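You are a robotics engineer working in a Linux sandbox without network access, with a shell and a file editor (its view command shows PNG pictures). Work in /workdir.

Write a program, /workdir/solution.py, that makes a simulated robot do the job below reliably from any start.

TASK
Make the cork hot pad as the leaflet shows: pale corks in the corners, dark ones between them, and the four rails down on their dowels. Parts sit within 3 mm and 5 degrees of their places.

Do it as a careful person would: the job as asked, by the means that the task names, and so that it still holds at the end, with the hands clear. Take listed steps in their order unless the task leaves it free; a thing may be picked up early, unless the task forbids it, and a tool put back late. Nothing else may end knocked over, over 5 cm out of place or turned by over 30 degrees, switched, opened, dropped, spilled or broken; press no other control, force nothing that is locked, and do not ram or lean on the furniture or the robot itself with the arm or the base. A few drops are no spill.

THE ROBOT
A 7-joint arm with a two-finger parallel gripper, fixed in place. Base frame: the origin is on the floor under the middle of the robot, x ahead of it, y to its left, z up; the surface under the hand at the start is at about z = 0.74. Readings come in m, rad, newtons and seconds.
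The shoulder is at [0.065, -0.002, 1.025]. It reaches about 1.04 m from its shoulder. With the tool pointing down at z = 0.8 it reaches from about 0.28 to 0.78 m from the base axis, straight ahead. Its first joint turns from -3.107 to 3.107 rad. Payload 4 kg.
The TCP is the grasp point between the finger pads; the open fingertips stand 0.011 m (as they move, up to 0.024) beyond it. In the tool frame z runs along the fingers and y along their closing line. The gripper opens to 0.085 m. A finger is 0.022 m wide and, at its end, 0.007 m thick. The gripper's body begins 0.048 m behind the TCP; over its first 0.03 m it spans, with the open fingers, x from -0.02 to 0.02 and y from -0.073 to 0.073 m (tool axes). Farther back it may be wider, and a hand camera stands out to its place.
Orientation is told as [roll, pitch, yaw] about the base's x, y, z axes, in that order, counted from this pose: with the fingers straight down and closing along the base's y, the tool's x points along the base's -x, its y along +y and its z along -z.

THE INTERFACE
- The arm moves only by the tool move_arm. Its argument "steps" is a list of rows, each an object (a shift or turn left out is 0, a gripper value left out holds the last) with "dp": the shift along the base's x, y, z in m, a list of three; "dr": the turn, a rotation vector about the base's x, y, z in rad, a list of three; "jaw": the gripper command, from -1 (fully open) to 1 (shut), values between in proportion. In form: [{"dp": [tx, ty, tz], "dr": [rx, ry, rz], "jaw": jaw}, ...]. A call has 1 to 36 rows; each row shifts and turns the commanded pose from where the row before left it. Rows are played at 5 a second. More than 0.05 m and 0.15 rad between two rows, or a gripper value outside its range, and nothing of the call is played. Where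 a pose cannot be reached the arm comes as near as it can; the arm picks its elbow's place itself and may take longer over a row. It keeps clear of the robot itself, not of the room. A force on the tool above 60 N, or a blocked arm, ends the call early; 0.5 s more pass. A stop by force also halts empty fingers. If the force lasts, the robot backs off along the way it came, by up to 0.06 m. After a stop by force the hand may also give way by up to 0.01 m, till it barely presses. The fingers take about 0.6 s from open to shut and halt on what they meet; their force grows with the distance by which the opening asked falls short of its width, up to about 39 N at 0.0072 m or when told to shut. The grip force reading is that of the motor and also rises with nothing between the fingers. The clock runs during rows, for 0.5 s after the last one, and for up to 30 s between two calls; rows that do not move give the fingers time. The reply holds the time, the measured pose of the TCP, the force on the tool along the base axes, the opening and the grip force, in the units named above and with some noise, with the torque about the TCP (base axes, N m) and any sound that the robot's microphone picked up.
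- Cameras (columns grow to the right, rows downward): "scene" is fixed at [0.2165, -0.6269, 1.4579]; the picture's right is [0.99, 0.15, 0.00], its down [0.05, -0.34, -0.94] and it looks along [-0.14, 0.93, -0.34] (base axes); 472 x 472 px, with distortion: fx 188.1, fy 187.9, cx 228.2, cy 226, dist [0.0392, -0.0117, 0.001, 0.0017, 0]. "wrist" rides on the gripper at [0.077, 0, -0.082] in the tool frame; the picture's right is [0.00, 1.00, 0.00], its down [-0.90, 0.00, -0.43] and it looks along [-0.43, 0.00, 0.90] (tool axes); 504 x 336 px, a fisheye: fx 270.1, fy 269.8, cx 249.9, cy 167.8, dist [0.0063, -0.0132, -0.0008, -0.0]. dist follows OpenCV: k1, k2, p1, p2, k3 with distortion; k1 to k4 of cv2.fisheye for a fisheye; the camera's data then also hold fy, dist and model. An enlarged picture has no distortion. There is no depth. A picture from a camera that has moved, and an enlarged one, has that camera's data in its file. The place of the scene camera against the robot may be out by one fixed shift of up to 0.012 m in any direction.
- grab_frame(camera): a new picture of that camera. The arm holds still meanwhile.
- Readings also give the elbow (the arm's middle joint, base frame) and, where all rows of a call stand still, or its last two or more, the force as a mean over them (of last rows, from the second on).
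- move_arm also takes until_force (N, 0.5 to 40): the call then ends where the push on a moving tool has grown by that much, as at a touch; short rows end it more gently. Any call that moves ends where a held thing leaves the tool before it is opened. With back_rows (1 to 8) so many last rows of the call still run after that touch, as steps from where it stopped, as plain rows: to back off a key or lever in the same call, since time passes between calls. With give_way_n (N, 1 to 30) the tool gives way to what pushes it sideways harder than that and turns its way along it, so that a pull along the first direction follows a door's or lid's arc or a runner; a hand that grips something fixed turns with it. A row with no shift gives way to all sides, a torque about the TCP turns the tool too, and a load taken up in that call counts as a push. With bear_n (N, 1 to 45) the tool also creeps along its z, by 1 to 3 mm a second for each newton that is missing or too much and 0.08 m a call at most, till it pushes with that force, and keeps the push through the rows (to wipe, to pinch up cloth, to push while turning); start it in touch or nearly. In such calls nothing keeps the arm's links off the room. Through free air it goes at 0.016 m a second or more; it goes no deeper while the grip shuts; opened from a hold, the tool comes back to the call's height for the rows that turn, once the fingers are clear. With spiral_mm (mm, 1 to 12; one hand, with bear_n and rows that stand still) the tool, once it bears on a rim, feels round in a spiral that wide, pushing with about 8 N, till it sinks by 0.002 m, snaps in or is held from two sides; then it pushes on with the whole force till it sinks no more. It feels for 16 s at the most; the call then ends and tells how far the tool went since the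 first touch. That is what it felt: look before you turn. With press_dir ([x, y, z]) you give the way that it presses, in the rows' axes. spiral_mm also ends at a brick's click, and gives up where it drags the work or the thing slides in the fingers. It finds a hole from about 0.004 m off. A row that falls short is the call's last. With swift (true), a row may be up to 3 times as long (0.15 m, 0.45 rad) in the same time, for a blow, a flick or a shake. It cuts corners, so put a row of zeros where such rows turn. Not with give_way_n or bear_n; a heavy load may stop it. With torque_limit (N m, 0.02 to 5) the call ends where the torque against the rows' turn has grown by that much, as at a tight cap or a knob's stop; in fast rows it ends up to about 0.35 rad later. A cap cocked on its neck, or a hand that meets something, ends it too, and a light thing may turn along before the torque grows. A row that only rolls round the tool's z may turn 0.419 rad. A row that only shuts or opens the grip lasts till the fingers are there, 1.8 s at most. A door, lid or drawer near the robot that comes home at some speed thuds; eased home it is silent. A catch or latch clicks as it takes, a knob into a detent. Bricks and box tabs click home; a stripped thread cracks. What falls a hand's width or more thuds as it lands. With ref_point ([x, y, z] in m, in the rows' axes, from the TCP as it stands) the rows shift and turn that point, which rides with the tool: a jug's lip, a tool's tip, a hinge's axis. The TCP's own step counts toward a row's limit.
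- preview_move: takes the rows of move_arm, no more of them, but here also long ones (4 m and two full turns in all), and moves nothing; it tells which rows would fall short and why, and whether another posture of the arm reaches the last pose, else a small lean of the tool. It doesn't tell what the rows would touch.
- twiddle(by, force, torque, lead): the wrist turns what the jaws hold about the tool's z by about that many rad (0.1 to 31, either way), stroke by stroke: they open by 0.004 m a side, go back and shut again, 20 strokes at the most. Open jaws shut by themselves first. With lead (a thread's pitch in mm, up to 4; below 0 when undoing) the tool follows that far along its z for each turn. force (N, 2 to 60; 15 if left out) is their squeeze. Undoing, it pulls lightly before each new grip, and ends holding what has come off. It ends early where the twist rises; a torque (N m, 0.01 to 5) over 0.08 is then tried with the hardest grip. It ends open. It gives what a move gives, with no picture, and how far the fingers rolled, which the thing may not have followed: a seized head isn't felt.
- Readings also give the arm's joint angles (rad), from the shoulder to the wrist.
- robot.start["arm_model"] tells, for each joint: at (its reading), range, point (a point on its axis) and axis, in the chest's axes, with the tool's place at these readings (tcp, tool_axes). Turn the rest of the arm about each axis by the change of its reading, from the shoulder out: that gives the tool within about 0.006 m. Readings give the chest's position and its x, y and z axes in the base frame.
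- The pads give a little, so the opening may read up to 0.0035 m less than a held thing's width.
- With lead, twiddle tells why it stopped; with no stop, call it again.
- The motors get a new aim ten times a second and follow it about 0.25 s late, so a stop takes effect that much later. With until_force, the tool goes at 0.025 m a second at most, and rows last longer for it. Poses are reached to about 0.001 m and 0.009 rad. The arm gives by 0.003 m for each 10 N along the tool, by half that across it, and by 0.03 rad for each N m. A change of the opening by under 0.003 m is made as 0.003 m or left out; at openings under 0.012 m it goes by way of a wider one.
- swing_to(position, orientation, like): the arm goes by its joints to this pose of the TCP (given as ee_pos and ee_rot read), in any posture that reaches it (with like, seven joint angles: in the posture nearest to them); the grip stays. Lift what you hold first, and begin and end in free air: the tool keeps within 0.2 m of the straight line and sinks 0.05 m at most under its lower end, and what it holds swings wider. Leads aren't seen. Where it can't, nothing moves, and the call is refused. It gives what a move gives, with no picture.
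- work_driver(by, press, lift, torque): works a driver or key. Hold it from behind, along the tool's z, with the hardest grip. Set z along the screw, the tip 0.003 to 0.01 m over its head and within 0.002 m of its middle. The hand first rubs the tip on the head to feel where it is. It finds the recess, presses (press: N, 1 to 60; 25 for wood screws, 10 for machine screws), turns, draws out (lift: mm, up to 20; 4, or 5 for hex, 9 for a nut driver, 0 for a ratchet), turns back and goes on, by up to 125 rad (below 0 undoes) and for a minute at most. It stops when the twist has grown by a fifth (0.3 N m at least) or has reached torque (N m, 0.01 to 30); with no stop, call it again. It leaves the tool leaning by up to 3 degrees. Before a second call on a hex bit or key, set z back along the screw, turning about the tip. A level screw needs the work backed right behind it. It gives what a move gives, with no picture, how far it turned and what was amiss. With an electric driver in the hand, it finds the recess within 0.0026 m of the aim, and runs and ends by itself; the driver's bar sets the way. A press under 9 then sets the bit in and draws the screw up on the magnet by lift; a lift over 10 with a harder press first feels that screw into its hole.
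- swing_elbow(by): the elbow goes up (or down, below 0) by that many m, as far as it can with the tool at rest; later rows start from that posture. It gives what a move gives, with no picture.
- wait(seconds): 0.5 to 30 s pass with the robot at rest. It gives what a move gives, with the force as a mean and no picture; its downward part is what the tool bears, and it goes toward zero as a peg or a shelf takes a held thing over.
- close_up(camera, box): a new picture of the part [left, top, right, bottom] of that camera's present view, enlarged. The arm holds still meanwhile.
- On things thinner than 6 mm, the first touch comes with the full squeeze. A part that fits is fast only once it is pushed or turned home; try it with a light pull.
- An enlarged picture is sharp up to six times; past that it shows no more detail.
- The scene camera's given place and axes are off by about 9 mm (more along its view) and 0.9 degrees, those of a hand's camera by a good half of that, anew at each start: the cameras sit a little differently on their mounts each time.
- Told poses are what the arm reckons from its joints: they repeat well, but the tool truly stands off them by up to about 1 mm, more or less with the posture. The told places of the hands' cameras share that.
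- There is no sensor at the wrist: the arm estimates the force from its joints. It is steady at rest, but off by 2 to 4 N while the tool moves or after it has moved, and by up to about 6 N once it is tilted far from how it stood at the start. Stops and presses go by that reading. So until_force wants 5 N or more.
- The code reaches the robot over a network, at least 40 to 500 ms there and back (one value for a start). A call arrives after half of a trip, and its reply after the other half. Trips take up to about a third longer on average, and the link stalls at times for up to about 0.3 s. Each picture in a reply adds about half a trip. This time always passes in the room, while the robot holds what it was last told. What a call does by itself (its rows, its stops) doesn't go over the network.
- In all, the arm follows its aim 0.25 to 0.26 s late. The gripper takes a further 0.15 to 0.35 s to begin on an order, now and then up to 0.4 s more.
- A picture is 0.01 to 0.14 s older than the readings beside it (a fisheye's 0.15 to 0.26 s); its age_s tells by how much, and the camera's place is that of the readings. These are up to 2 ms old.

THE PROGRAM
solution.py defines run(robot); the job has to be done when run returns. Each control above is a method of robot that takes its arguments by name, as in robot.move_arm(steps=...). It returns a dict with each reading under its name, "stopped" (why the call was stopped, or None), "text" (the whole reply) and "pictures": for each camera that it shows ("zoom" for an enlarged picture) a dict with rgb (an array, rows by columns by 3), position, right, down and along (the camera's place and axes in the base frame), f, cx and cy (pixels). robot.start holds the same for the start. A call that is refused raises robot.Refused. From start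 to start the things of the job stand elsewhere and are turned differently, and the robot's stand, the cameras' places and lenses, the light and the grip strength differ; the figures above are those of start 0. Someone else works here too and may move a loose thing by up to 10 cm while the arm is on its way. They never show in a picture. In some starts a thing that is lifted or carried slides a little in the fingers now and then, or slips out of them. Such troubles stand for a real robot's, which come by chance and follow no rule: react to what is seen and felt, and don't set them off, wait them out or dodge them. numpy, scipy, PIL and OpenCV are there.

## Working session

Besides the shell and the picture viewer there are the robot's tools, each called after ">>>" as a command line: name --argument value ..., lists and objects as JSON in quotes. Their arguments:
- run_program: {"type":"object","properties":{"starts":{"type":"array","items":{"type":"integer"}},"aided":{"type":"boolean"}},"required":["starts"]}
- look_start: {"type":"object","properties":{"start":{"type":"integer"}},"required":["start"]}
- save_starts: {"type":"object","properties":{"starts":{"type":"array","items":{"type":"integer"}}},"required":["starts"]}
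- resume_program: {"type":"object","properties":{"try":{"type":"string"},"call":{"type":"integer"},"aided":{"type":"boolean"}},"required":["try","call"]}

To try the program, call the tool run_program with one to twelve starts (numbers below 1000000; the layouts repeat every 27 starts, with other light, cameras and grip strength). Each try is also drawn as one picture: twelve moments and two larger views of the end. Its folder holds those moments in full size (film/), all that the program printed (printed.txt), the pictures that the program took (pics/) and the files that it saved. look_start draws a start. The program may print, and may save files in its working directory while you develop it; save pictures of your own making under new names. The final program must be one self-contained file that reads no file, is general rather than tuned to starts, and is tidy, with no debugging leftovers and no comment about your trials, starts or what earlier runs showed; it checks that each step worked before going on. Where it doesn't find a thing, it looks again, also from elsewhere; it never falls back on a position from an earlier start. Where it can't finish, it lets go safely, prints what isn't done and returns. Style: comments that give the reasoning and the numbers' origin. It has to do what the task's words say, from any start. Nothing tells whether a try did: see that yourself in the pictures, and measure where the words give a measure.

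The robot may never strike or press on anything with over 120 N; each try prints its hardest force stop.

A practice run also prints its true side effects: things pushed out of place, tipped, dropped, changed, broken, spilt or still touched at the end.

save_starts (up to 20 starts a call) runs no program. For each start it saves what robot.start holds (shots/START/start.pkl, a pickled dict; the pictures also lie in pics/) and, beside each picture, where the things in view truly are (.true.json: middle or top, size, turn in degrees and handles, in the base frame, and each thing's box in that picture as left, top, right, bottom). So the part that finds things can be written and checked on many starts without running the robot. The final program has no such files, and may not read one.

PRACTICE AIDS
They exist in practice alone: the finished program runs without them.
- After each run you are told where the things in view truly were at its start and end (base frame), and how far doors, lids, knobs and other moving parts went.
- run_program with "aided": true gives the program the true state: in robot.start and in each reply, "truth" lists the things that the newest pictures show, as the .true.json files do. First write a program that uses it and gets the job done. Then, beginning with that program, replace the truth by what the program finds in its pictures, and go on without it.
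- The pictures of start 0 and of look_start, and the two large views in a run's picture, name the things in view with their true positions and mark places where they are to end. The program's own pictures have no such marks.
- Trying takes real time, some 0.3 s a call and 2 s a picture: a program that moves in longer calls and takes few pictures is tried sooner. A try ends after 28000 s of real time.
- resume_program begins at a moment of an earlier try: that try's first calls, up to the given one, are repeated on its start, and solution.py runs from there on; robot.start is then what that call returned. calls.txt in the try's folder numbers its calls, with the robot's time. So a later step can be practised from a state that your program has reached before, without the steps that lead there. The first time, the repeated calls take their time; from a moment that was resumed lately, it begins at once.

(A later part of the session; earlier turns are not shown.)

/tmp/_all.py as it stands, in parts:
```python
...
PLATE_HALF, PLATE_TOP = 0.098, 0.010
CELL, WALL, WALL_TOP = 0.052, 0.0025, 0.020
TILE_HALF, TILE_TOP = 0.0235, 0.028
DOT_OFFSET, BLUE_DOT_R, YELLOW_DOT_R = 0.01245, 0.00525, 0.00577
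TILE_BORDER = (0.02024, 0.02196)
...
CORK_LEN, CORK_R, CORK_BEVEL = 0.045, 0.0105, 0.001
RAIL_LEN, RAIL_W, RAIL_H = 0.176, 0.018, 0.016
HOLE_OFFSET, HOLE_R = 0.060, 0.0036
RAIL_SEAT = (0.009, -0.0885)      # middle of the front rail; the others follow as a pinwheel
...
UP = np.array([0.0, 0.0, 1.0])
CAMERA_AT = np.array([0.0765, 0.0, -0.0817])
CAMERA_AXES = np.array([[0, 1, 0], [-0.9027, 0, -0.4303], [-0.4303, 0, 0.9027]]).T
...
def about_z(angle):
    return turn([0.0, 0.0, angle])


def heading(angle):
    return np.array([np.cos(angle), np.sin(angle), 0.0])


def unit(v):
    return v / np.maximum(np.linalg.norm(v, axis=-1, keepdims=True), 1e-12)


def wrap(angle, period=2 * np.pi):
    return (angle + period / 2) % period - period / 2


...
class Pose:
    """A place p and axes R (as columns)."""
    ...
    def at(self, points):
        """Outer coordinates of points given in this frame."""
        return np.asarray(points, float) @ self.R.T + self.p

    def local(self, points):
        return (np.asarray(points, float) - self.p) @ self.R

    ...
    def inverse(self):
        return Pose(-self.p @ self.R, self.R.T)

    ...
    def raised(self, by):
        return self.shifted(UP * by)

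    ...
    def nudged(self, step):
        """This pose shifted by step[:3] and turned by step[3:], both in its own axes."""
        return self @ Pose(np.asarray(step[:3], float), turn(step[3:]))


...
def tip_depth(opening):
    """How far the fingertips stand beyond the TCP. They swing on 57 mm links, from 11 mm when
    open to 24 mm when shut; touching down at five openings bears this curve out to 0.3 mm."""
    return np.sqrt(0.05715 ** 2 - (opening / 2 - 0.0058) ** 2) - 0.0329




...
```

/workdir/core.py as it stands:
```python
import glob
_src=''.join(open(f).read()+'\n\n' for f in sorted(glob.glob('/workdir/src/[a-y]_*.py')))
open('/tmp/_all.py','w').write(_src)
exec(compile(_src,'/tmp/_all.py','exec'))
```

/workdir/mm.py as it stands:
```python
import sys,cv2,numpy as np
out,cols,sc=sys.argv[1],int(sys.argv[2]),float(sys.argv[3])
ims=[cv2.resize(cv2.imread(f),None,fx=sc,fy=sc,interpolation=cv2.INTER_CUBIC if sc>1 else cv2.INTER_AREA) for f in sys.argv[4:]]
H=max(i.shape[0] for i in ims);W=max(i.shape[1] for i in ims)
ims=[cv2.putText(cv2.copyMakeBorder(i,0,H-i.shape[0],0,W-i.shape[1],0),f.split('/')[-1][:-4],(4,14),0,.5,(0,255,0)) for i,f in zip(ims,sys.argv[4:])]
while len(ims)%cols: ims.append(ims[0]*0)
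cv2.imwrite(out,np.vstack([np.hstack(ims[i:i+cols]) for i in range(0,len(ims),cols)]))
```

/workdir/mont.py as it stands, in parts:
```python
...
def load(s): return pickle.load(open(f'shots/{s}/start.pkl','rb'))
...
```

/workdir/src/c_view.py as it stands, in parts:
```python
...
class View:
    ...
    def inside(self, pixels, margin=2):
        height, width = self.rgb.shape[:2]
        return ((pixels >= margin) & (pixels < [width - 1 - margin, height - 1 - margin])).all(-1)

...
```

View /workdir/v/m.png

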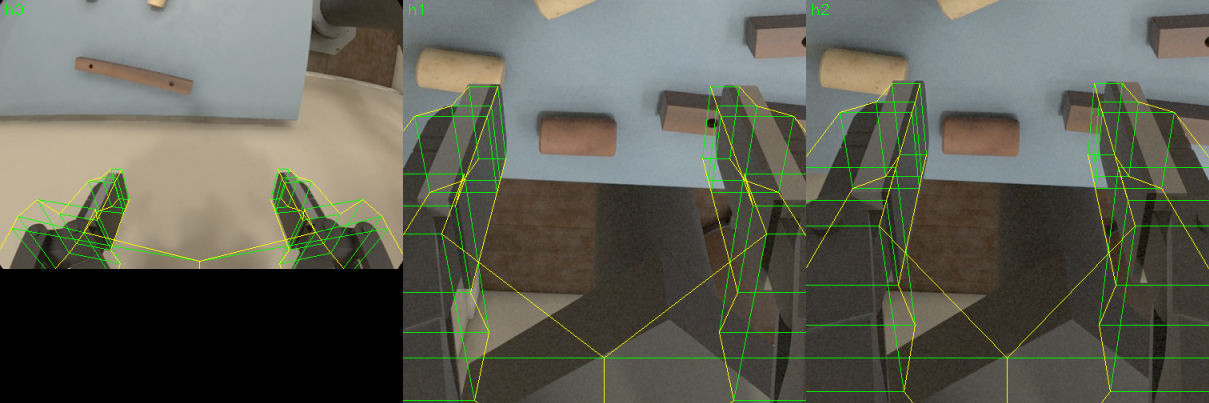

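```bash
cd /workdir; python3 - <<'E'
s=open('src/c_view.py').read()
new='''# -------------------------------------------------------------------------------------- shapes

def box_corners(half_x, half_y, low, high):
    return np.array([[x, y, z] for x in (-half_x, half_x) for y in (-half_y, half_y) for z in (low, high)])


def circle(radius, centre=(0.0, 0.0, 0.0), count=20):
    """Corners of a level circle, anticlockwise from above."""
    return np.array([heading(a) for a in np.arange(count) * 2 * np.pi / count]) * radius + centre


def box_distance(points, half):
    """Distance from a box about the origin, in as many dimensions as half has; below 0 inside."""
    excess = np.abs(points) - half
    return np.linalg.norm(np.maximum(excess, 0), axis=-1) + np.minimum(excess.max(-1), 0)


@dataclass(frozen=True, eq=False)
class Shape:
    """A convex body about its middle, long along x."""
    half: np.ndarray
    corners: np.ndarray
    is_round: bool = False

    @staticmethod
    def block(length, width, height):
        half = np.array([length, width, height]) / 2
        return Shape(half, box_corners(half[0], half[1], -half[2], half[2]))

    def distance(self, points):
        if self.is_round:
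            return box_distance(np.stack([points[..., 0], np.hypot(points[..., 1], points[..., 2])], -1),
                                self.half[:2])
        return box_distance(points, self.half)


CORK = Shape(np.array([CORK_LEN / 2, CORK_R, CORK_R]),
             np.vstack([circle(CORK_R - inset, (0, 0, end * (CORK_LEN / 2 - CORK_BEVEL + inset)), 24)
                        for end in (-1, 1) for inset in (0, CORK_BEVEL)])[:, ::-1], is_round=True)
RAIL = Shape.block(RAIL_LEN, RAIL_W, RAIL_H)
PLATE = Shape.block(2 * PLATE_HALF, 2 * PLATE_HALF, PLATE_TOP)


def finger_sections(opening):
    """Four corners for each cross-section of the two fingers, from the tip back, in tool axes.
    The sizes are traced from the fingers' outline in the wrist picture."""
    inner, tip = opening / 2, tip_depth(opening)
    # Behind the tip; inner and outer face, from the pad; half width.
    sections = [(0.0, 0.0, 0.007, 0.011), (0.008, 0.0, 0.008, 0.011), (0.009, 0.0, 0.016, 0.011),
                (0.038, 0.0, 0.020, 0.011), (0.044, -0.002, 0.028, 0.02), (0.072, -0.002, 0.036, 0.02)]
    return np.array([[[(x, side * (inner + y), tip - back) for x in (-half, half) for y in (near, far)]
                      for back, near, far, half in sections] for side in (-1, 1)])


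# -------------------------------------------------------------------------------------- camera

class View:
    """A wrist picture with its geometry. mount corrects the camera's told place and axes."""

    def __init__(self, picture, mount, opening):
        rgb = np.asarray(picture["rgb"])
        axes = np.array([picture["right"], picture["down"], picture["along"]], float).T
        u, _, vt = np.linalg.svd(axes)
        self.told = Pose(np.array(picture["position"], float), u @ vt)
        self.camera = self.told.nudged(mount)
        # The camera's place is told more finely than the tool's, so the tool is taken from it.
        self.tool = self.told @ Pose(CAMERA_AT, CAMERA_AXES).inverse()
        self.focal = np.array([picture["f"], picture.get("fy", picture["f"])], float)
        self.centre = np.array([picture["cx"], picture["cy"]], float)
        self.fisheye = np.array(picture["dist"], float) if picture.get("model") == "fisheye" else None
        self.image = cv2.GaussianBlur(rgb.astype(np.float32), (0, 0), 0.7)
        self.clear = np.pad(np.ones(np.array(rgb.shape[:2]) - 4, np.uint8), 2)
        for finger in finger_sections(opening):
            for piece in zip(finger, finger[1:]):
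                self.cover(self.clear, self.tool.at(np.vstack(piece)), 0.001)
        # The table is the bluest large surface, and every part is warmer. Red less blue, weighted
        # to give 0 on the table, shows the parts but not their shadows.
        colours = self.image[(self.clear > 0) & (self.image.sum(2) > 120)]
        ratio = colours[:, 0] / (colours[:, 2] + 1) if len(colours) else np.ones(1)
        self.warm = np.array([1.0, 0.0, -np.median(ratio[ratio <= 1.15 * np.percentile(ratio, 6)])])

    def project(self, points, camera=None):
        """Pixels of points (of any leading shape)."""
        v = (camera or self.camera).local(points)
        if self.fisheye is None:
            return v[..., :2] / np.maximum(v[..., 2:], 1e-3) * self.focal + self.centre
        radius = np.maximum(np.hypot(v[..., 0], v[..., 1]), 1e-9)
        angle = np.minimum(np.arctan2(radius, v[..., 2]), 1.5)
        angle = angle * np.polyval(np.r_[self.fisheye[::-1], 1.0], angle ** 2)
        return v[..., :2] * (angle / radius)[..., None] * self.focal + self.centre

    def colours(self, pixels):
        return self._sample(self.image, pixels, cv2.INTER_LINEAR)

    def shows(self, pixels, clear=None):
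        """Which pixels lie in the picture with nothing in front of them."""
        return self._sample(self.clear if clear is None else clear, pixels, cv2.INTER_NEAREST) > 0

    @staticmethod
    def _sample(image, pixels, method):
        grid = pixels.reshape(len(pixels), -1, 2).astype(np.float32)
        return cv2.remap(image, grid, None, method).reshape(pixels.shape[:-1] + image.shape[2:])

    def rim(self, corners):
        """Which corners of a convex body make its outline, anticlockwise as seen."""
        v = self.camera.local(corners)
        flat = v[:, :2] / np.maximum(v[:, 2:], 1e-3)
        return cv2.convexHull((1000 * flat).astype(np.float32), clockwise=True, returnPoints=False).ravel()

    def cover(self, mask, corners, margin):
        """Blanks a convex body, and a margin round it, in a mask of this picture's size."""
        outline = np.round(self.project(along_loop(corners[self.rim(corners)], 0.01, True)[0]))
        outline = [outline.clip(-3000, 3000).astype(np.int32)]
        width = 2 * margin * self.focal[0] / np.linalg.norm(corners.mean(0) - self.camera.p)
        cv2.fillPoly(mask, outline, 0)
        cv2.polylines(mask, outline, True, 0, int(width) + 1)

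    def without(self, bodies, margin=0.001):
        """The mask of what is clear, less these (shape, pose) pairs."""
        mask = self.clear.copy()
        for shape, pose in bodies:
            self.cover(mask, pose.at(shape.corners), margin)
        return mask


def along_loop(corners, spacing, with_corners=False):
    """Evenly spaced points round a closed polygon, and its direction at each."""
    sides = np.roll(corners, -1, 0) - corners
    starts = np.r_[0, np.cumsum(np.linalg.norm(sides, axis=1))]
    marks = np.arange(spacing / 2, starts[-1], spacing)
    if with_corners:
        marks = np.union1d(marks, starts[:-1])
    side = np.searchsorted(starts, marks, "right") - 1
    directions = unit(sides[side])
    return corners[side] + directions * (marks - starts[side])[:, None], directions
'''
open('src/c_view.py','w').write(new)
E
cat > src/d_fit.py <<'E'
# ------------------------------------------------------------------------------ fitting by edges

LIGHT = np.full(3, 1 / 3)            # colour weights that rise with brightness
RED, BLUE = np.eye(3)[[0, 2]]
LEVEL = [0, 1, 5]                    # what a thing lying flat may change: x, y and its yaw


def edge_loop(corners, spacing, weights):
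    """Rows of point, direction and colour weights; the weighted colour is higher inside the loop."""
    points, directions = along_loop(corners, spacing)
    return np.hstack([points, directions, np.tile(weights, (len(points), 1))])


def outline(view, pose, corners, spacing, weights):
    return edge_loop(corners[view.rim(pose.at(corners))], spacing, weights)


def tile_edges():
    def square(half):
        return circle(half * np.sqrt(2), (0, 0, TILE_TOP), 4) @ about_z(np.pi / 4)

    # Blue print is dark in the red channel, yellow print in the blue one.
    loops = [edge_loop(circle(BLUE_DOT_R, at, 40), 0.002, -RED) for at in circle(DOT_OFFSET, (0, 0, TILE_TOP), 4)]
    return np.vstack(loops + [edge_loop(circle(YELLOW_DOT_R, (0, 0, TILE_TOP), 40), 0.002, -BLUE),
                              edge_loop(square(TILE_BORDER[0]), 0.004, RED)])


TILE_EDGES = tile_edges()
HOLE_EDGES = np.vstack([edge_loop(circle(HOLE_R, (end * HOLE_OFFSET, 0, RAIL_H / 2), 40), 0.001, -LIGHT)
                        for end in (-1, 1)])
PLATE_CORNERS = PLATE.corners + UP * PLATE_TOP / 2


def base_edges(view, pose):
    return np.vstack([outline(view, pose, PLATE_CORNERS, 0.004, view.warm), TILE_EDGES])


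def cork_edges(view, pose):
    return outline(view, pose, CORK.corners, 0.002, view.warm)


def rail_edges(view, pose):
    return np.vstack([outline(view, pose, RAIL.corners, 0.003, view.warm), HOLE_EDGES])


class Trace:
    """Where a model's edges really lie in a picture, searched within reach across each edge."""

    MIN_STEP = 2.0           # grey levels a pixel; the grain of the smoothed picture is below 1

    def __init__(self, view, pose, edges, reach, clear=None):
        here = view.project(pose.at(edges[:, :3]))
        ahead = unit(view.project(pose.at(edges[:, :3] + 1e-4 * edges[:, 3:6])) - here)
        outward = ahead[:, ::-1] * [-1, 1]
        scale = view.focal[0] / np.linalg.norm(pose.at(edges[:, :3]) - view.camera.p, axis=1)
        span = np.maximum(reach * scale, 1.5)
        offsets = np.linspace(-1, 1, 25) * span[:, None]
        line = here[:, None] + offsets[..., None] * outward[:, None]
        before, after = view.colours(line - 0.75 * outward[:, None]), view.colours(line + 0.75 * outward[:, None])
        drop = ((before - after) * edges[:, None, 6:]).sum(-1) / 1.5
        visible = view.shows(line, clear)
        drop[~visible] = 0
        rows, best = np.arange(len(edges)), drop.argmax(1).clip(1, 23)
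        left, peak, right = (drop[rows, best + k] for k in (-1, 0, 1))
        found = (visible[:, 12] & visible[rows, best - 1] & visible[rows, best + 1]
                 & (peak > self.MIN_STEP) & (peak >= np.maximum(left, right)))
        shift = offsets[rows, best] + span / 24 * (right - left) / np.maximum(2 * peak - left - right, 1e-6)
        self.view, self.visible, self.total = view, visible[:, 12].sum(), len(edges)
        self.points = edges[found, :3]
        self.pixels = (here + shift[:, None] * outward)[found]
        self.normals = (outward / scale[:, None])[found]

    def misses(self, pose, camera=None):
        """How far each found edge point lies from the model's, in metres."""
        return ((self.view.project(pose.at(self.points), camera) - self.pixels) * self.normals).sum(1)

    def support(self, pose, within):
        """The share of the visible edge points that were found where the model has them."""
        return (np.abs(self.misses(pose)) < within).sum() / max(self.visible, 1)


def fit(view, pose, edges_of, reaches, free=LEVEL, clear=None):
    """Draws a pose onto its edges, searching ever closer. Gives the pose and its last trace."""
    def stepped(values):
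        step = np.zeros(6)
        step[free] = values
        return pose.nudged(step)

    for reach in reaches:
        trace = Trace(view, pose, edges_of(view, pose), reach, clear)
        # The weak pull toward no change only settles what the picture leaves open.
        pose = stepped(least_squares(
            lambda x: np.r_[trace.misses(stepped(x)), x * np.where(np.array(free) < 3, 0.1, 0.003)] / reach,
            np.zeros(len(free)), loss="cauchy", f_scale=0.2, x_scale=0.001, max_nfev=15).x)
    return pose, trace


# ------------------------------------------------------------------------ searching by template

class Chart:
    """A picture redrawn from above on a level plane, as a mask of what is warmer than the table."""

    def __init__(self, view, height, step, clear=None, slant=1.3):
        self.step = step
        radius = slant * (view.camera.p[2] - height)
        ticks = np.arange(-radius, radius, step)
        grid = np.stack(np.meshgrid(ticks, ticks, [0.0]), -1)[:, :, 0]
        self.points = grid + [*view.camera.p[:2], height]
        pixels = view.project(self.points)
        colours = view.colours(pixels)
        self.known = (view.shows(pixels, clear) & (np.linalg.norm(grid, axis=-1) < radius)).astype(np.float32)
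        # A rail under a sheen is the least warm part, with a fifth more red than the table.
        self.warm = self.known * (colours @ view.warm > 0.13 * colours[..., 0] + 2)

    def candidates(self, shape, angles, least, count):
        """Poses at which the shape is warm within and has table round it, the best first."""
        band = 0.009
        size = int((np.hypot(*shape.half[:2]) + band) / self.step) + 1
        ticks = np.arange(-size, size + 1) * self.step
        grid = np.stack(np.meshgrid(ticks, ticks, [0.0]), -1)[:, :, 0]
        best, best_angle = np.zeros_like(self.warm), np.zeros_like(self.warm)
        for angle in angles:
            distance = box_distance((grid @ about_z(angle))[..., :2], shape.half[:2])
            # Seen aslant a body looks larger, so the band counts more the farther out it is.
            score = (self._mean(distance < 0, 0.0) - self._mean(distance.clip(0) * (distance < band), 1.0))
            best_angle[score > best] = angle
            best = np.maximum(best, score)
        window = np.ones([2 * int(min(shape.half[1], 0.03) / self.step) + 1] * 2, np.uint8)
        peaks = np.argwhere((best > least) & (best >= cv2.dilate(best, window)))
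        peaks = sorted(map(tuple, peaks), key=lambda at: -best[at])
        return [Pose.flat(self.points[at], best_angle[at]) for at in peaks[:count]]

    def _mean(self, weights, unseen):
        kernel = (weights / weights.sum()).astype(np.float32)
        warm, known = (cv2.filter2D(layer, -1, kernel, borderType=cv2.BORDER_CONSTANT)
                       for layer in (self.warm, self.known))
        return np.where(known > 0.5, warm / np.maximum(known, 0.5), unseen)


# ----------------------------------------------------------------------------- finding the base

def search_base(view, table):
    """The base anywhere in a picture, to a few millimetres and up to a quarter turn; or None."""
    chart = Chart(view, table + PLATE_TOP / 2, 0.003, slant=1.6)
    for guess in chart.candidates(PLATE, np.radians(np.arange(0, 90, 3)), 0.4, 3):
        pose, trace = fit(view, guess.raised(-PLATE_TOP / 2),
                          lambda v, p: outline(v, p, PLATE_CORNERS, 0.004, v.warm), (0.008, 0.005, 0.003))
        if trace.support(pose, 0.002) > 0.5 and trace.visible > 0.4 * trace.total:
            return pose
    return None


def calibrate(views, base):
    """The camera's mount and the base, with the table's height, that agree with all views.
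    Also gives the least support that any view lends them."""
    mount = np.zeros(6)
    poses = [fit(view, base, lambda v, p: outline(v, p, PLATE_CORNERS, 0.004, v.warm),
                 (0.016, 0.008, 0.004))[0] for view in views]
    for reach in (0.003, 0.003, 0.0015, 0.001, 0.001):
        traces = [Trace(view, pose, base_edges(view, pose), reach) for view, pose in zip(views, poses)]

        def misses(x):
            pose = base.nudged(np.r_[x[6:9], 0, 0, x[9]])
            return np.concatenate([t.misses(pose, t.view.told.nudged(x[:6])) for t in traces] + [0.02 * x[:6]]) / reach

        x = least_squares(misses, np.r_[mount, np.zeros(4)], loss="soft_l1", f_scale=0.2, x_scale=0.001).x
        mount, base = x[:6], base.nudged(np.r_[x[6:9], 0, 0, x[9]])
        poses = [base] * len(views)
        for view in views:
            view.camera = view.told.nudged(mount)
    return mount, base, min(trace.support(base, 0.0007) for trace in traces)


def divider_contrast(views, base):
    """How much brighter than their sides the pockets' dividing walls look, were this the base."""
    run = np.linspace(-0.015, 0.015, 11)[:, None]
    contrast = []
    for shade, seat in POCKETS[::2]:
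        line = base.at(seat.at(run * [1, 0, 0] + [0, 0, WALL_TOP - seat.p[2]]))
        cell = base.at(np.round(seat.p / CELL) * CELL * [1, 1, 0] + UP * WALL_TOP)
        line, across = line - line.mean(0) + cell, (base @ seat).R[:, 1] * WALL
        for view in views:
            left, top, right = (view.colours(view.project(line + k * across)) @ LIGHT for k in (-1, 0, 1))
            contrast.append(np.mean((2 * top - left - right) / (top + 1)))
    return np.mean(contrast)
E
cat >> src/c_view.py <<'E'
E
python3 - <<'E'
s=open('/workdir/src/c_view.py').read()
s=s.replace('''

def finger_sections''','''

def pocket(cell_x, cell_y, side):
    """Shade and pose of a seated cork. Pale corks lie along x, dark ones along y."""
    middle = np.array([cell_x * CELL, cell_y * CELL, PLATE_TOP + CORK_R])
    if cell_x and cell_y:
        return "pale", Pose.flat(middle + [0, side * CELL / 4, 0], 0.0)
    return "dark", Pose.flat(middle + [side * CELL / 4, 0, 0], np.pi / 2)


# In the leaflet's order: the left corners, the right ones, then left, front, back and right.
POCKETS = [pocket(x, y, side) for x, y in ((-1, 1), (-1, -1), (1, 1), (1, -1), (-1, 0), (0, -1), (0, 1), (1, 0))
           for side in (1, -1)]
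# Likewise the rails: front, back, left, right.
RAIL_SEATS = [Pose.flat(np.zeros(3), quarter * np.pi / 2) @ Pose.flat([*RAIL_SEAT, PLATE_TOP + RAIL_H / 2], 0.0)
              for quarter in (0, 2, 3, 1)]


def finger_sections''',1)
open('/workdir/src/c_view.py','w').write(s)
E
cat > t_cal.py <<'E'
from core import *
import pickle,json,time
np.set_printoptions(precision=2,suppress=True,linewidth=200)
for s in range(27):
    S=pickle.load(open(f'shots/{s}/start.pkl','rb')); V=View(S['pictures']['wrist'],np.zeros(6),.085)
    b=json.load(open(glob.glob(f'shots/{s}/pics/*scene*.true.json')[0]))['things'][0]
    t=time.time(); p=search_base(V,.74)
    print(s,None if p is None else (np.round((p.p[:2]-b['centre'][:2])*1e3),round(float(np.degrees(wrap(p.yaw-np.radians(b['yaw']),np.pi/2))),1)),end='; ')
print(time.time()-t)
for s in (33,43,52,42):
    L=pickle.load(open(f'runs/008_start{s}/log.pkl','rb')); b=L['truth'][0]
    Vs=[View(p,np.zeros(6),.085) for p in L['cal']]
    g=search_base(Vs[2],.74); t=time.time()
    m,B,sup=calibrate(Vs,g)
    print(s,m*1e3,(B.p-[*b['centre'][:2],.74])*1e3,round(np.degrees(B.yaw),2),b['yaw'],round(sup,2),round(time.time()-t,1),[round(divider_contrast(Vs,B.nudged([0,0,0,0,0,a])),3) for a in(0,np.pi/2)])
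    for V in Vs:
        p,tr=fit(V,B,base_edges,(.002,.001)); print('   ',B.local(p.p)*1e3,round(np.degrees(p.yaw-B.yaw),2),round(tr.support(p,.0005),2),round(np.median(abs(tr.misses(p)))*1e3,2),V.warm[2].round(2))
    pickle.dump((m,B.p,B.R),open(f'runs/008_start{s}/cal.pkl','wb'))
E
python3 t_cal.py
```

```text
0 (array([19.,  1.]), 0.4); 1 (array([6., 0.]), 0.8); 2 (array([213., 134.]), -11.5); 3 (array([-6.,  1.]), -0.1); 4 (array([-2.,  6.]), 0.1); 5 (array([-5.,  7.]), -0.6); 6 (array([-15.,   0.]), 0.4); 7 None; 8 (array([5., 3.]), -0.7); 9 None; 10 (array([-5., -3.]), 0.6); 11 (array([1., 2.]), 0.9); 12 (array([-3., -1.]), -0.9); 13 (array([3., 7.]), -0.2); 14 (array([28., -4.]), 0.6); 15 (array([5., 6.]), 0.5); 16 (array([-2., -1.]), 0.5); 17 (array([-7., -1.]), 0.4); 18 (array([ 528., -552.]), -5.5); 19 (array([ 8., 10.]), 0.6); 20 (array([ 385., -394.]), -6.9); 21 (array([ 402., -407.]), -11.2); 22 (array([1., 5.]), -0.3); 23 None; 24 (array([  1., -10.]), 0.0); 25 None; 26 (array([-9., -3.]), 0.6); 0.6098594665527344
33 [-1.53 -0.38  0.49 -9.16  9.49 -0.09] [-0.45  0.54 -0.57] 47.5 -43.0 0.91 0.3 [np.float64(0.002), np.float64(0.809)]
    [-0.07 -0.06  0.  ] -0.08 0.91 0.15 -0.91
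    [-0.02  0.05  0.  ] 0.02 0.98 0.13 -0.9
    [ 0.09 -0.09  0.  ] 0.04 0.98 0.12 -0.91
    [0.09 0.11 0.  ] 0.02 0.91 0.08 -0.9
    [-0.09 -0.01  0.  ] -0.01 0.93 0.12 -0.9
43 [ -2.88  -1.64   5.31   3.47 -13.02   3.96] [-0.19  0.36  0.25] 47.7 -42.0 0.89 0.3 [np.float64(0.002), np.float64(0.771)]
    [-0.11 -0.03  0.  ] -0.03 0.8 0.18 -0.91
    [-0.03 -0.    0.  ] 0.0 1.0 0.09 -0.9
    [ 0.14 -0.1   0.  ] 0.02 0.99 0.12 -0.91
    [-0.03  0.08  0.  ] 0.02 0.89 0.09 -0.9
    [0.05 0.05 0.  ] -0.03 0.94 0.09 -0.9Traceback (most recent call last):
  File "/workdir/t_cal.py", line 14, in <module>
    m,B,sup=calibrate(Vs,g)
            ~~~~~~~~~^^^^^^
  File "/tmp/_all.py", line 571, in calibrate
    poses = [fit(view, base, lambda v, p: outline(v, p, PLATE_CORNERS, 0.004, v.warm),
             ~~~^^^^^^^^^^^^^^^^^^^^^^^^^^^^^^^^^^^^^^^^^^^^^^^^^^^^^^^^^^^^^^^^^^^^^^
                 (0.016, 0.008, 0.004))[0] for view in views]
                 ^^^^^^^^^^^^^^^^^^^^^^
  File "/tmp/_all.py", line 504, in fit
    trace = Trace(view, pose, edges_of(view, pose), reach, clear)
                              ~~~~~~~~^^^^^^^^^^^^
  File "/tmp/_all.py", line 571, in <lambda>
    poses = [fit(view, base, lambda v, p: outline(v, p, PLATE_CORNERS, 0.004, v.warm),
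                                          ~~~~~~~^^^^^^^^^^^^^^^^^^^^^^^^^^^^^^^^^^^^
  File "/tmp/_all.py", line 429, in outline
    return edge_loop(corners[view.rim(pose.at(corners))], spacing, weights)
                                      ^^^^^^^
AttributeError: 'NoneType' object has no attribute 'at'
```

```bash
cd /workdir; cat > t1.py <<'E'
from core import *
import pickle,json,time
np.set_printoptions(precision=2,suppress=True,linewidth=200)
Vs=[View(pickle.load(open(f'runs/008_start52/log.pkl','rb'))['cal'][2],np.zeros(6),.085)]
for s in (2,7,9,23,25): Vs.append(View(pickle.load(open(f'shots/{s}/start.pkl','rb'))['pictures']['wrist'],np.zeros(6),.085))
for i,V in enumerate(Vs):
    w=(V.image@V.warm>0.13*V.image[...,0]+2)
    im=V.image[...,::-1].copy(); im[w]=im[w]*.6+[0,0,100]; im[V.clear==0]*=.3
    cv2.imwrite(f'v/h{i}.png',im[:400]); 
    c=Chart(V,.745,.003,slant=1.6); 
    out=[]
    for g in c.candidates(PLATE,np.radians(np.arange(0,90,3)),.3,3):
        p,t=fit(V,g.raised(-.005),lambda v,p:outline(v,p,PLATE_CORNERS,.004,v.warm),(.008,.005,.003)); out.append((p.p[:2],round(t.support(p,.002),2),round(t.visible/t.total,2)))
    print(V.warm,out)
E
python3 t1.py;  python3 mm.py v/m.png 3 0.8 v/h[0-5].png
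```

```text
[ 1.    0.   -0.98] [(array([0.55, 0.39]), np.float64(0.49), np.float64(1.0)), (array([0.31, 0.33]), np.float64(0.13), np.float64(0.63)), (array([0.61, 0.44]), np.float64(0.32), np.float64(0.71))]
[ 1.    0.   -0.81] [(array([0.73, 0.59]), np.float64(0.5), np.float64(0.76)), (array([0.51, 0.46]), np.float64(0.77), np.float64(1.0)), (array([0.68, 0.65]), np.float64(0.34), np.float64(0.82))]
[ 1.    0.   -0.95] [(array([0.53, 0.46]), np.float64(0.49), np.float64(1.0)), (array([0.3 , 0.11]), np.float64(0.44), np.float64(0.53)), (array([0.88, 0.02]), np.float64(0.48), np.float64(1.0))]
[ 1.    0.   -0.85] [(array([0.46, 0.35]), np.float64(0.49), np.float64(0.94)), (array([0.67, 0.5 ]), np.float64(0.31), np.float64(0.92)), (array([0.  , 0.27]), np.float64(0.45), np.float64(0.55))]
[ 1.    0.   -0.94] [(array([0.54, 0.48]), np.float64(0.5), np.float64(1.0)), (array([0.19, 0.87]), np.float64(0.5), np.float64(0.54)), (array([0.05, 0.74]), np.float64(0.45), np.float64(0.55))]
[ 1.    0.   -0.89] [(array([0.56, 0.38]), np.float64(0.49), np.float64(1.0)), (array([0.26, 0.13]), np.float64(0.34), np.float64(0.5)), (array([0.74, 0.51]), np.float64(0.37), np.float64(0.8))][ WARN:0@0.471] global loadsave.cpp:1063 imwrite_ Unsupported depth image for selected encoder is fallbacked to CV_8U.
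```

View /workdir/v/m.png

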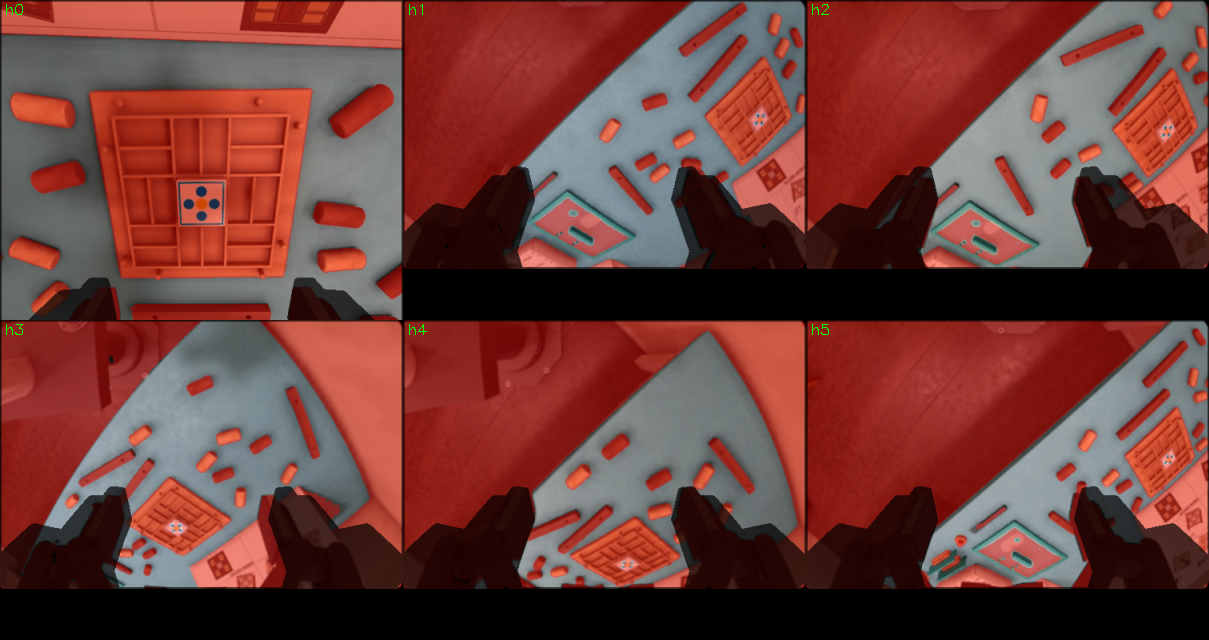

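```bash
cd /workdir; python3 - <<'E'
s=open('src/d_fit.py').read()
a=s.index('def search_base'); b=s.index('def calibrate')
s=s[:a]+'''def search_base(view, table, clear=None):
    """The base anywhere in a picture, to a few millimetres; or None."""
    chart = Chart(view, table + PLATE_TOP / 2, 0.003, clear, slant=1.6)
    for guess in chart.candidates(PLATE, np.radians(np.arange(0, 90, 3)), 0.4, 3):
        # Its height is left free, to take up the error in the camera's place.
        pose, trace = fit(view, guess.raised(-PLATE_TOP / 2), plate_edges, (0.015, 0.01, 0.006, 0.003),
                          LEVEL + [2], clear)
        if trace.support(pose, 0.002) > 0.65 and trace.visible > 0.5 * trace.total and abs(pose.p[2] - table) < 0.03:
            return pose
    return None


'''+s[b:]
s=s.replace('''    poses = [fit(view, base, lambda v, p: outline(v, p, PLATE_CORNERS, 0.004, v.warm),
                 (0.016, 0.008, 0.004))[0] for view in views]''','''    poses = [fit(view, base, plate_edges, (0.02, 0.012, 0.006, 0.003), LEVEL + [2])[0] for view in views]''')
s=s.replace('''def base_edges(view, pose):
    return np.vstack([outline(view, pose, PLATE_CORNERS, 0.004, view.warm), TILE_EDGES])''','''def plate_edges(view, pose):
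    return outline(view, pose, PLATE_CORNERS, 0.004, view.warm)


def base_edges(view, pose):
    return np.vstack([plate_edges(view, pose), TILE_EDGES])''')
open('src/d_fit.py','w').write(s)
E
sed -i 's/round(float(np.degrees(wrap(p.yaw-np.radians(b\[.yaw.\]),np.pi\/2))),1))/round(float(np.degrees(wrap(p.yaw-np.radians(b["yaw"]),np.pi\/2))),1),[round(float(divider_contrast([V],p.nudged([0,0,0,0,0,a]))),2) for a in(0,np.pi\/2)])/' t_cal.py; python3 t_cal.py
```

```text
0 (array([11.,  2.]), -0.1, [-0.01, 0.1]); 1 (array([6., 2.]), 0.8, [0.0, 0.16]); 2 (array([-3.,  4.]), -1.0, [0.0, 0.1]); 3 (array([-7.,  1.]), -0.1, [0.01, 0.24]); 4 (array([-2.,  7.]), 0.2, [0.0, 0.25]); 5 (array([-5., 10.]), -0.7, [-0.47, 0.14]); 6 (array([-7., 21.]), 0.4, [0.01, -0.0]); 7 (array([7., 2.]), 0.4, [0.01, 0.11]); 8 (array([7., 3.]), -0.7, [0.01, 0.35]); 9 (array([ 15., -12.]), 0.9, [0.01, 0.11]); 10 (array([14., -7.]), 0.9, [0.0, 0.02]); 11 (array([-0.,  1.]), 0.9, [0.0, 0.22]); 12 (array([-3., -3.]), -0.7, [0.0, 0.16]); 13 (array([ 4., 11.]), -0.3, [-0.0, 0.15]); 14 (array([23., -2.]), 0.7, [0.0, 0.05]); 15 (array([ 9., 15.]), 0.5, [0.01, 0.05]); 16 (array([1., 8.]), 0.4, [0.0, 0.08]); 17 (array([-7., -1.]), 0.4, [-0.0, 0.1]); 18 None; 19 (array([ 8., 10.]), 0.5, [0.01, 0.11]); 20 (array([ 396., -395.]), -7.0, [0.0, -0.0]); 21 (array([2., 3.]), -0.1, [0.0, 0.2]); 22 (array([1., 5.]), -0.3, [0.01, 0.29]); 23 (array([11.,  7.]), -0.3, [0.0, 0.07]); 24 (array([ 5., -5.]), 0.1, [0.01, 0.06]); 25 (array([7., 3.]), 0.4, [0.01, 0.09]); 26 (array([-9., -3.]), 0.6, [0.0, 0.21]); 0.5892534255981445
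33 [-1.54 -0.39  0.49 -9.16  9.54 -0.18] [-0.45  0.54 -0.57] 47.51 -43.0 0.91 0.1 [np.float64(0.002), np.float64(0.809)]
    [-0.07 -0.05  0.  ] -0.08 0.89 0.14 -0.91
    [-0.02  0.05  0.  ] 0.02 0.98 0.13 -0.9
    [ 0.09 -0.09  0.  ] 0.02 0.98 0.13 -0.91
    [0.09 0.11 0.  ] 0.02 0.91 0.08 -0.9
    [-0.08  0.    0.  ] -0.02 0.93 0.1 -0.9
43 [ -2.89  -1.66   5.31   3.43 -12.96   3.93] [-0.19  0.36  0.24] 47.7 -42.0 0.89 0.2 [np.float64(0.002), np.float64(0.771)]
    [-0.1  -0.03  0.  ] -0.04 0.79 0.17 -0.91
    [-0.02 -0.    0.  ] 0.01 1.0 0.09 -0.9
    [ 0.14 -0.11  0.  ] 0.02 0.99 0.12 -0.91
    [-0.03  0.08  0.  ] 0.02 0.89 0.09 -0.9
    [0.04 0.04 0.  ] -0.02 0.94 0.09 -0.9
52 [  0.1   -1.45 -10.07   4.5   -8.72   8.88] [-1.04  1.62  0.38] 44.09 -46.0 0.76 0.2 [np.float64(0.001), np.float64(0.808)]
    [-0.16  0.5   0.  ] 0.04 0.73 0.21 -0.98
    [-0.03 -0.08  0.  ] -0.01 1.0 0.1 -0.97
    [ 0.1  -0.08  0.  ] 0.03 0.99 0.09 -0.98
    [-0.05 -0.02  0.  ] 0.01 0.87 0.09 -0.98
    [0.09 0.22 0.  ] -0.08 0.95 0.12 -0.98
42 [ 1.51 -2.93  8.45 -5.49  2.58 -5.84] [-0.73 -1.61  0.37] 49.44 -41.0 0.86 0.2 [np.float64(0.001), np.float64(0.72)]
    [ 0.08 -0.06  0.  ] -0.02 0.85 0.13 -0.9
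    [-0.26 -0.01  0.  ] 0.02 1.0 0.11 -0.89
    [ 0.25 -0.07  0.  ] -0.01 0.97 0.19 -0.91
    [-0.11  0.05  0.  ] 0.04 0.93 0.1 -0.9
    [0.09 0.13 0.  ] -0.07 0.87 0.23 -0.89
```

```bash
cd /workdir; cat > t2.py <<'E'
from core import *
import pickle,json,time
np.set_printoptions(precision=3,suppress=True,linewidth=200)
def load(s):
    L=pickle.load(open(f'runs/008_start{s}/log.pkl','rb')); m,p,R=pickle.load(open(f'runs/008_start{s}/cal.pkl','rb'))
    B=Pose(p,R).nudged([0,0,0,0,0,-np.pi/2]); return L,m,B
def ray(V,u):
    d=(np.array(u,float)-V.centre)/V.focal; r=np.linalg.norm(d)
    if V.fisheye is None: return V.camera.R@np.r_[d,1]
    th=r
    for _ in range(5): th=r/np.polyval(np.r_[V.fisheye[::-1],1],th**2)
    return V.camera.R@np.r_[d/r*np.sin(th),np.cos(th)]
def hit(V,u,z): d=ray(V,u); return V.camera.p+d*(z-V.camera.p[2])/d[2]
if __name__=='__main__':
    L,m,B=load(33); V=View(L['survey'][4],m,.085)
    print('robot',B.local([.06,0,.74]))
    print('table end',[B.local(hit(V,u,.74)) for u in((10,143),(200,148),(372,150))])
    for z in (0,.1): print('skirting',z,[B.local(hit(V,u,z)) for u in((388,90),(500,108))])
    L,m,B=load(42); V=View(L['survey'][4],m,.085)
    print('robot',B.local([.06,0,.74]))
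    print('table end',[B.local(hit(V,u,.74)) for u in((10,138),(200,150),(366,158))])
    for z in (0,.1): print('skirting',z,[B.local(hit(V,u,z)) for u in((388,95),(500,112))])
    # leaflet: rectify on candidate planes
    for s in (33,42):
      L,m,B=load(s); ims=[]
      for k in (0,1,2,3):
        V=View(L['survey'][k],m,.085)
        g=np.stack(np.meshgrid(np.arange(-.5,.55,.002),np.arange(.4,-.35,-.002),[0.]),-1)[:,:,0]
        u=V.project(B.at(g)); im=V.colours(u)*V.shows(u)[...,None]
        cv2.imwrite(f'v/h{s}_{k}.png',im[...,::-1].astype(np.uint8))
E
python3 t2.py;  python3 mm.py v/m.png 3 0.9 v/h33_[012].png v/h42_[012].png
```

```text
robot [-0.067 -0.677  0.001]
table end [array([-0.4  ,  0.291,  0.001]), array([-0.421, -0.036,  0.001]), array([-0.424, -0.254,  0.001])]
skirting 0 [array([-0.45 , -0.685, -0.739]), array([-0.45 , -1.499, -0.739])]
skirting 0.1 [array([-0.436, -0.628, -0.639]), array([-0.436, -1.364, -0.639])]
robot [-0.136 -0.625 -0.   ]
table end [array([-0.392,  0.279, -0.   ]), array([-0.421, -0.039, -0.   ]), array([-0.431, -0.244, -0.   ])]
skirting 0 [array([-0.463, -0.675, -0.74 ]), array([-0.461, -1.473, -0.74 ])]
skirting 0.1 [array([-0.448, -0.619, -0.64 ]), array([-0.446, -1.34 , -0.64 ])]
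```

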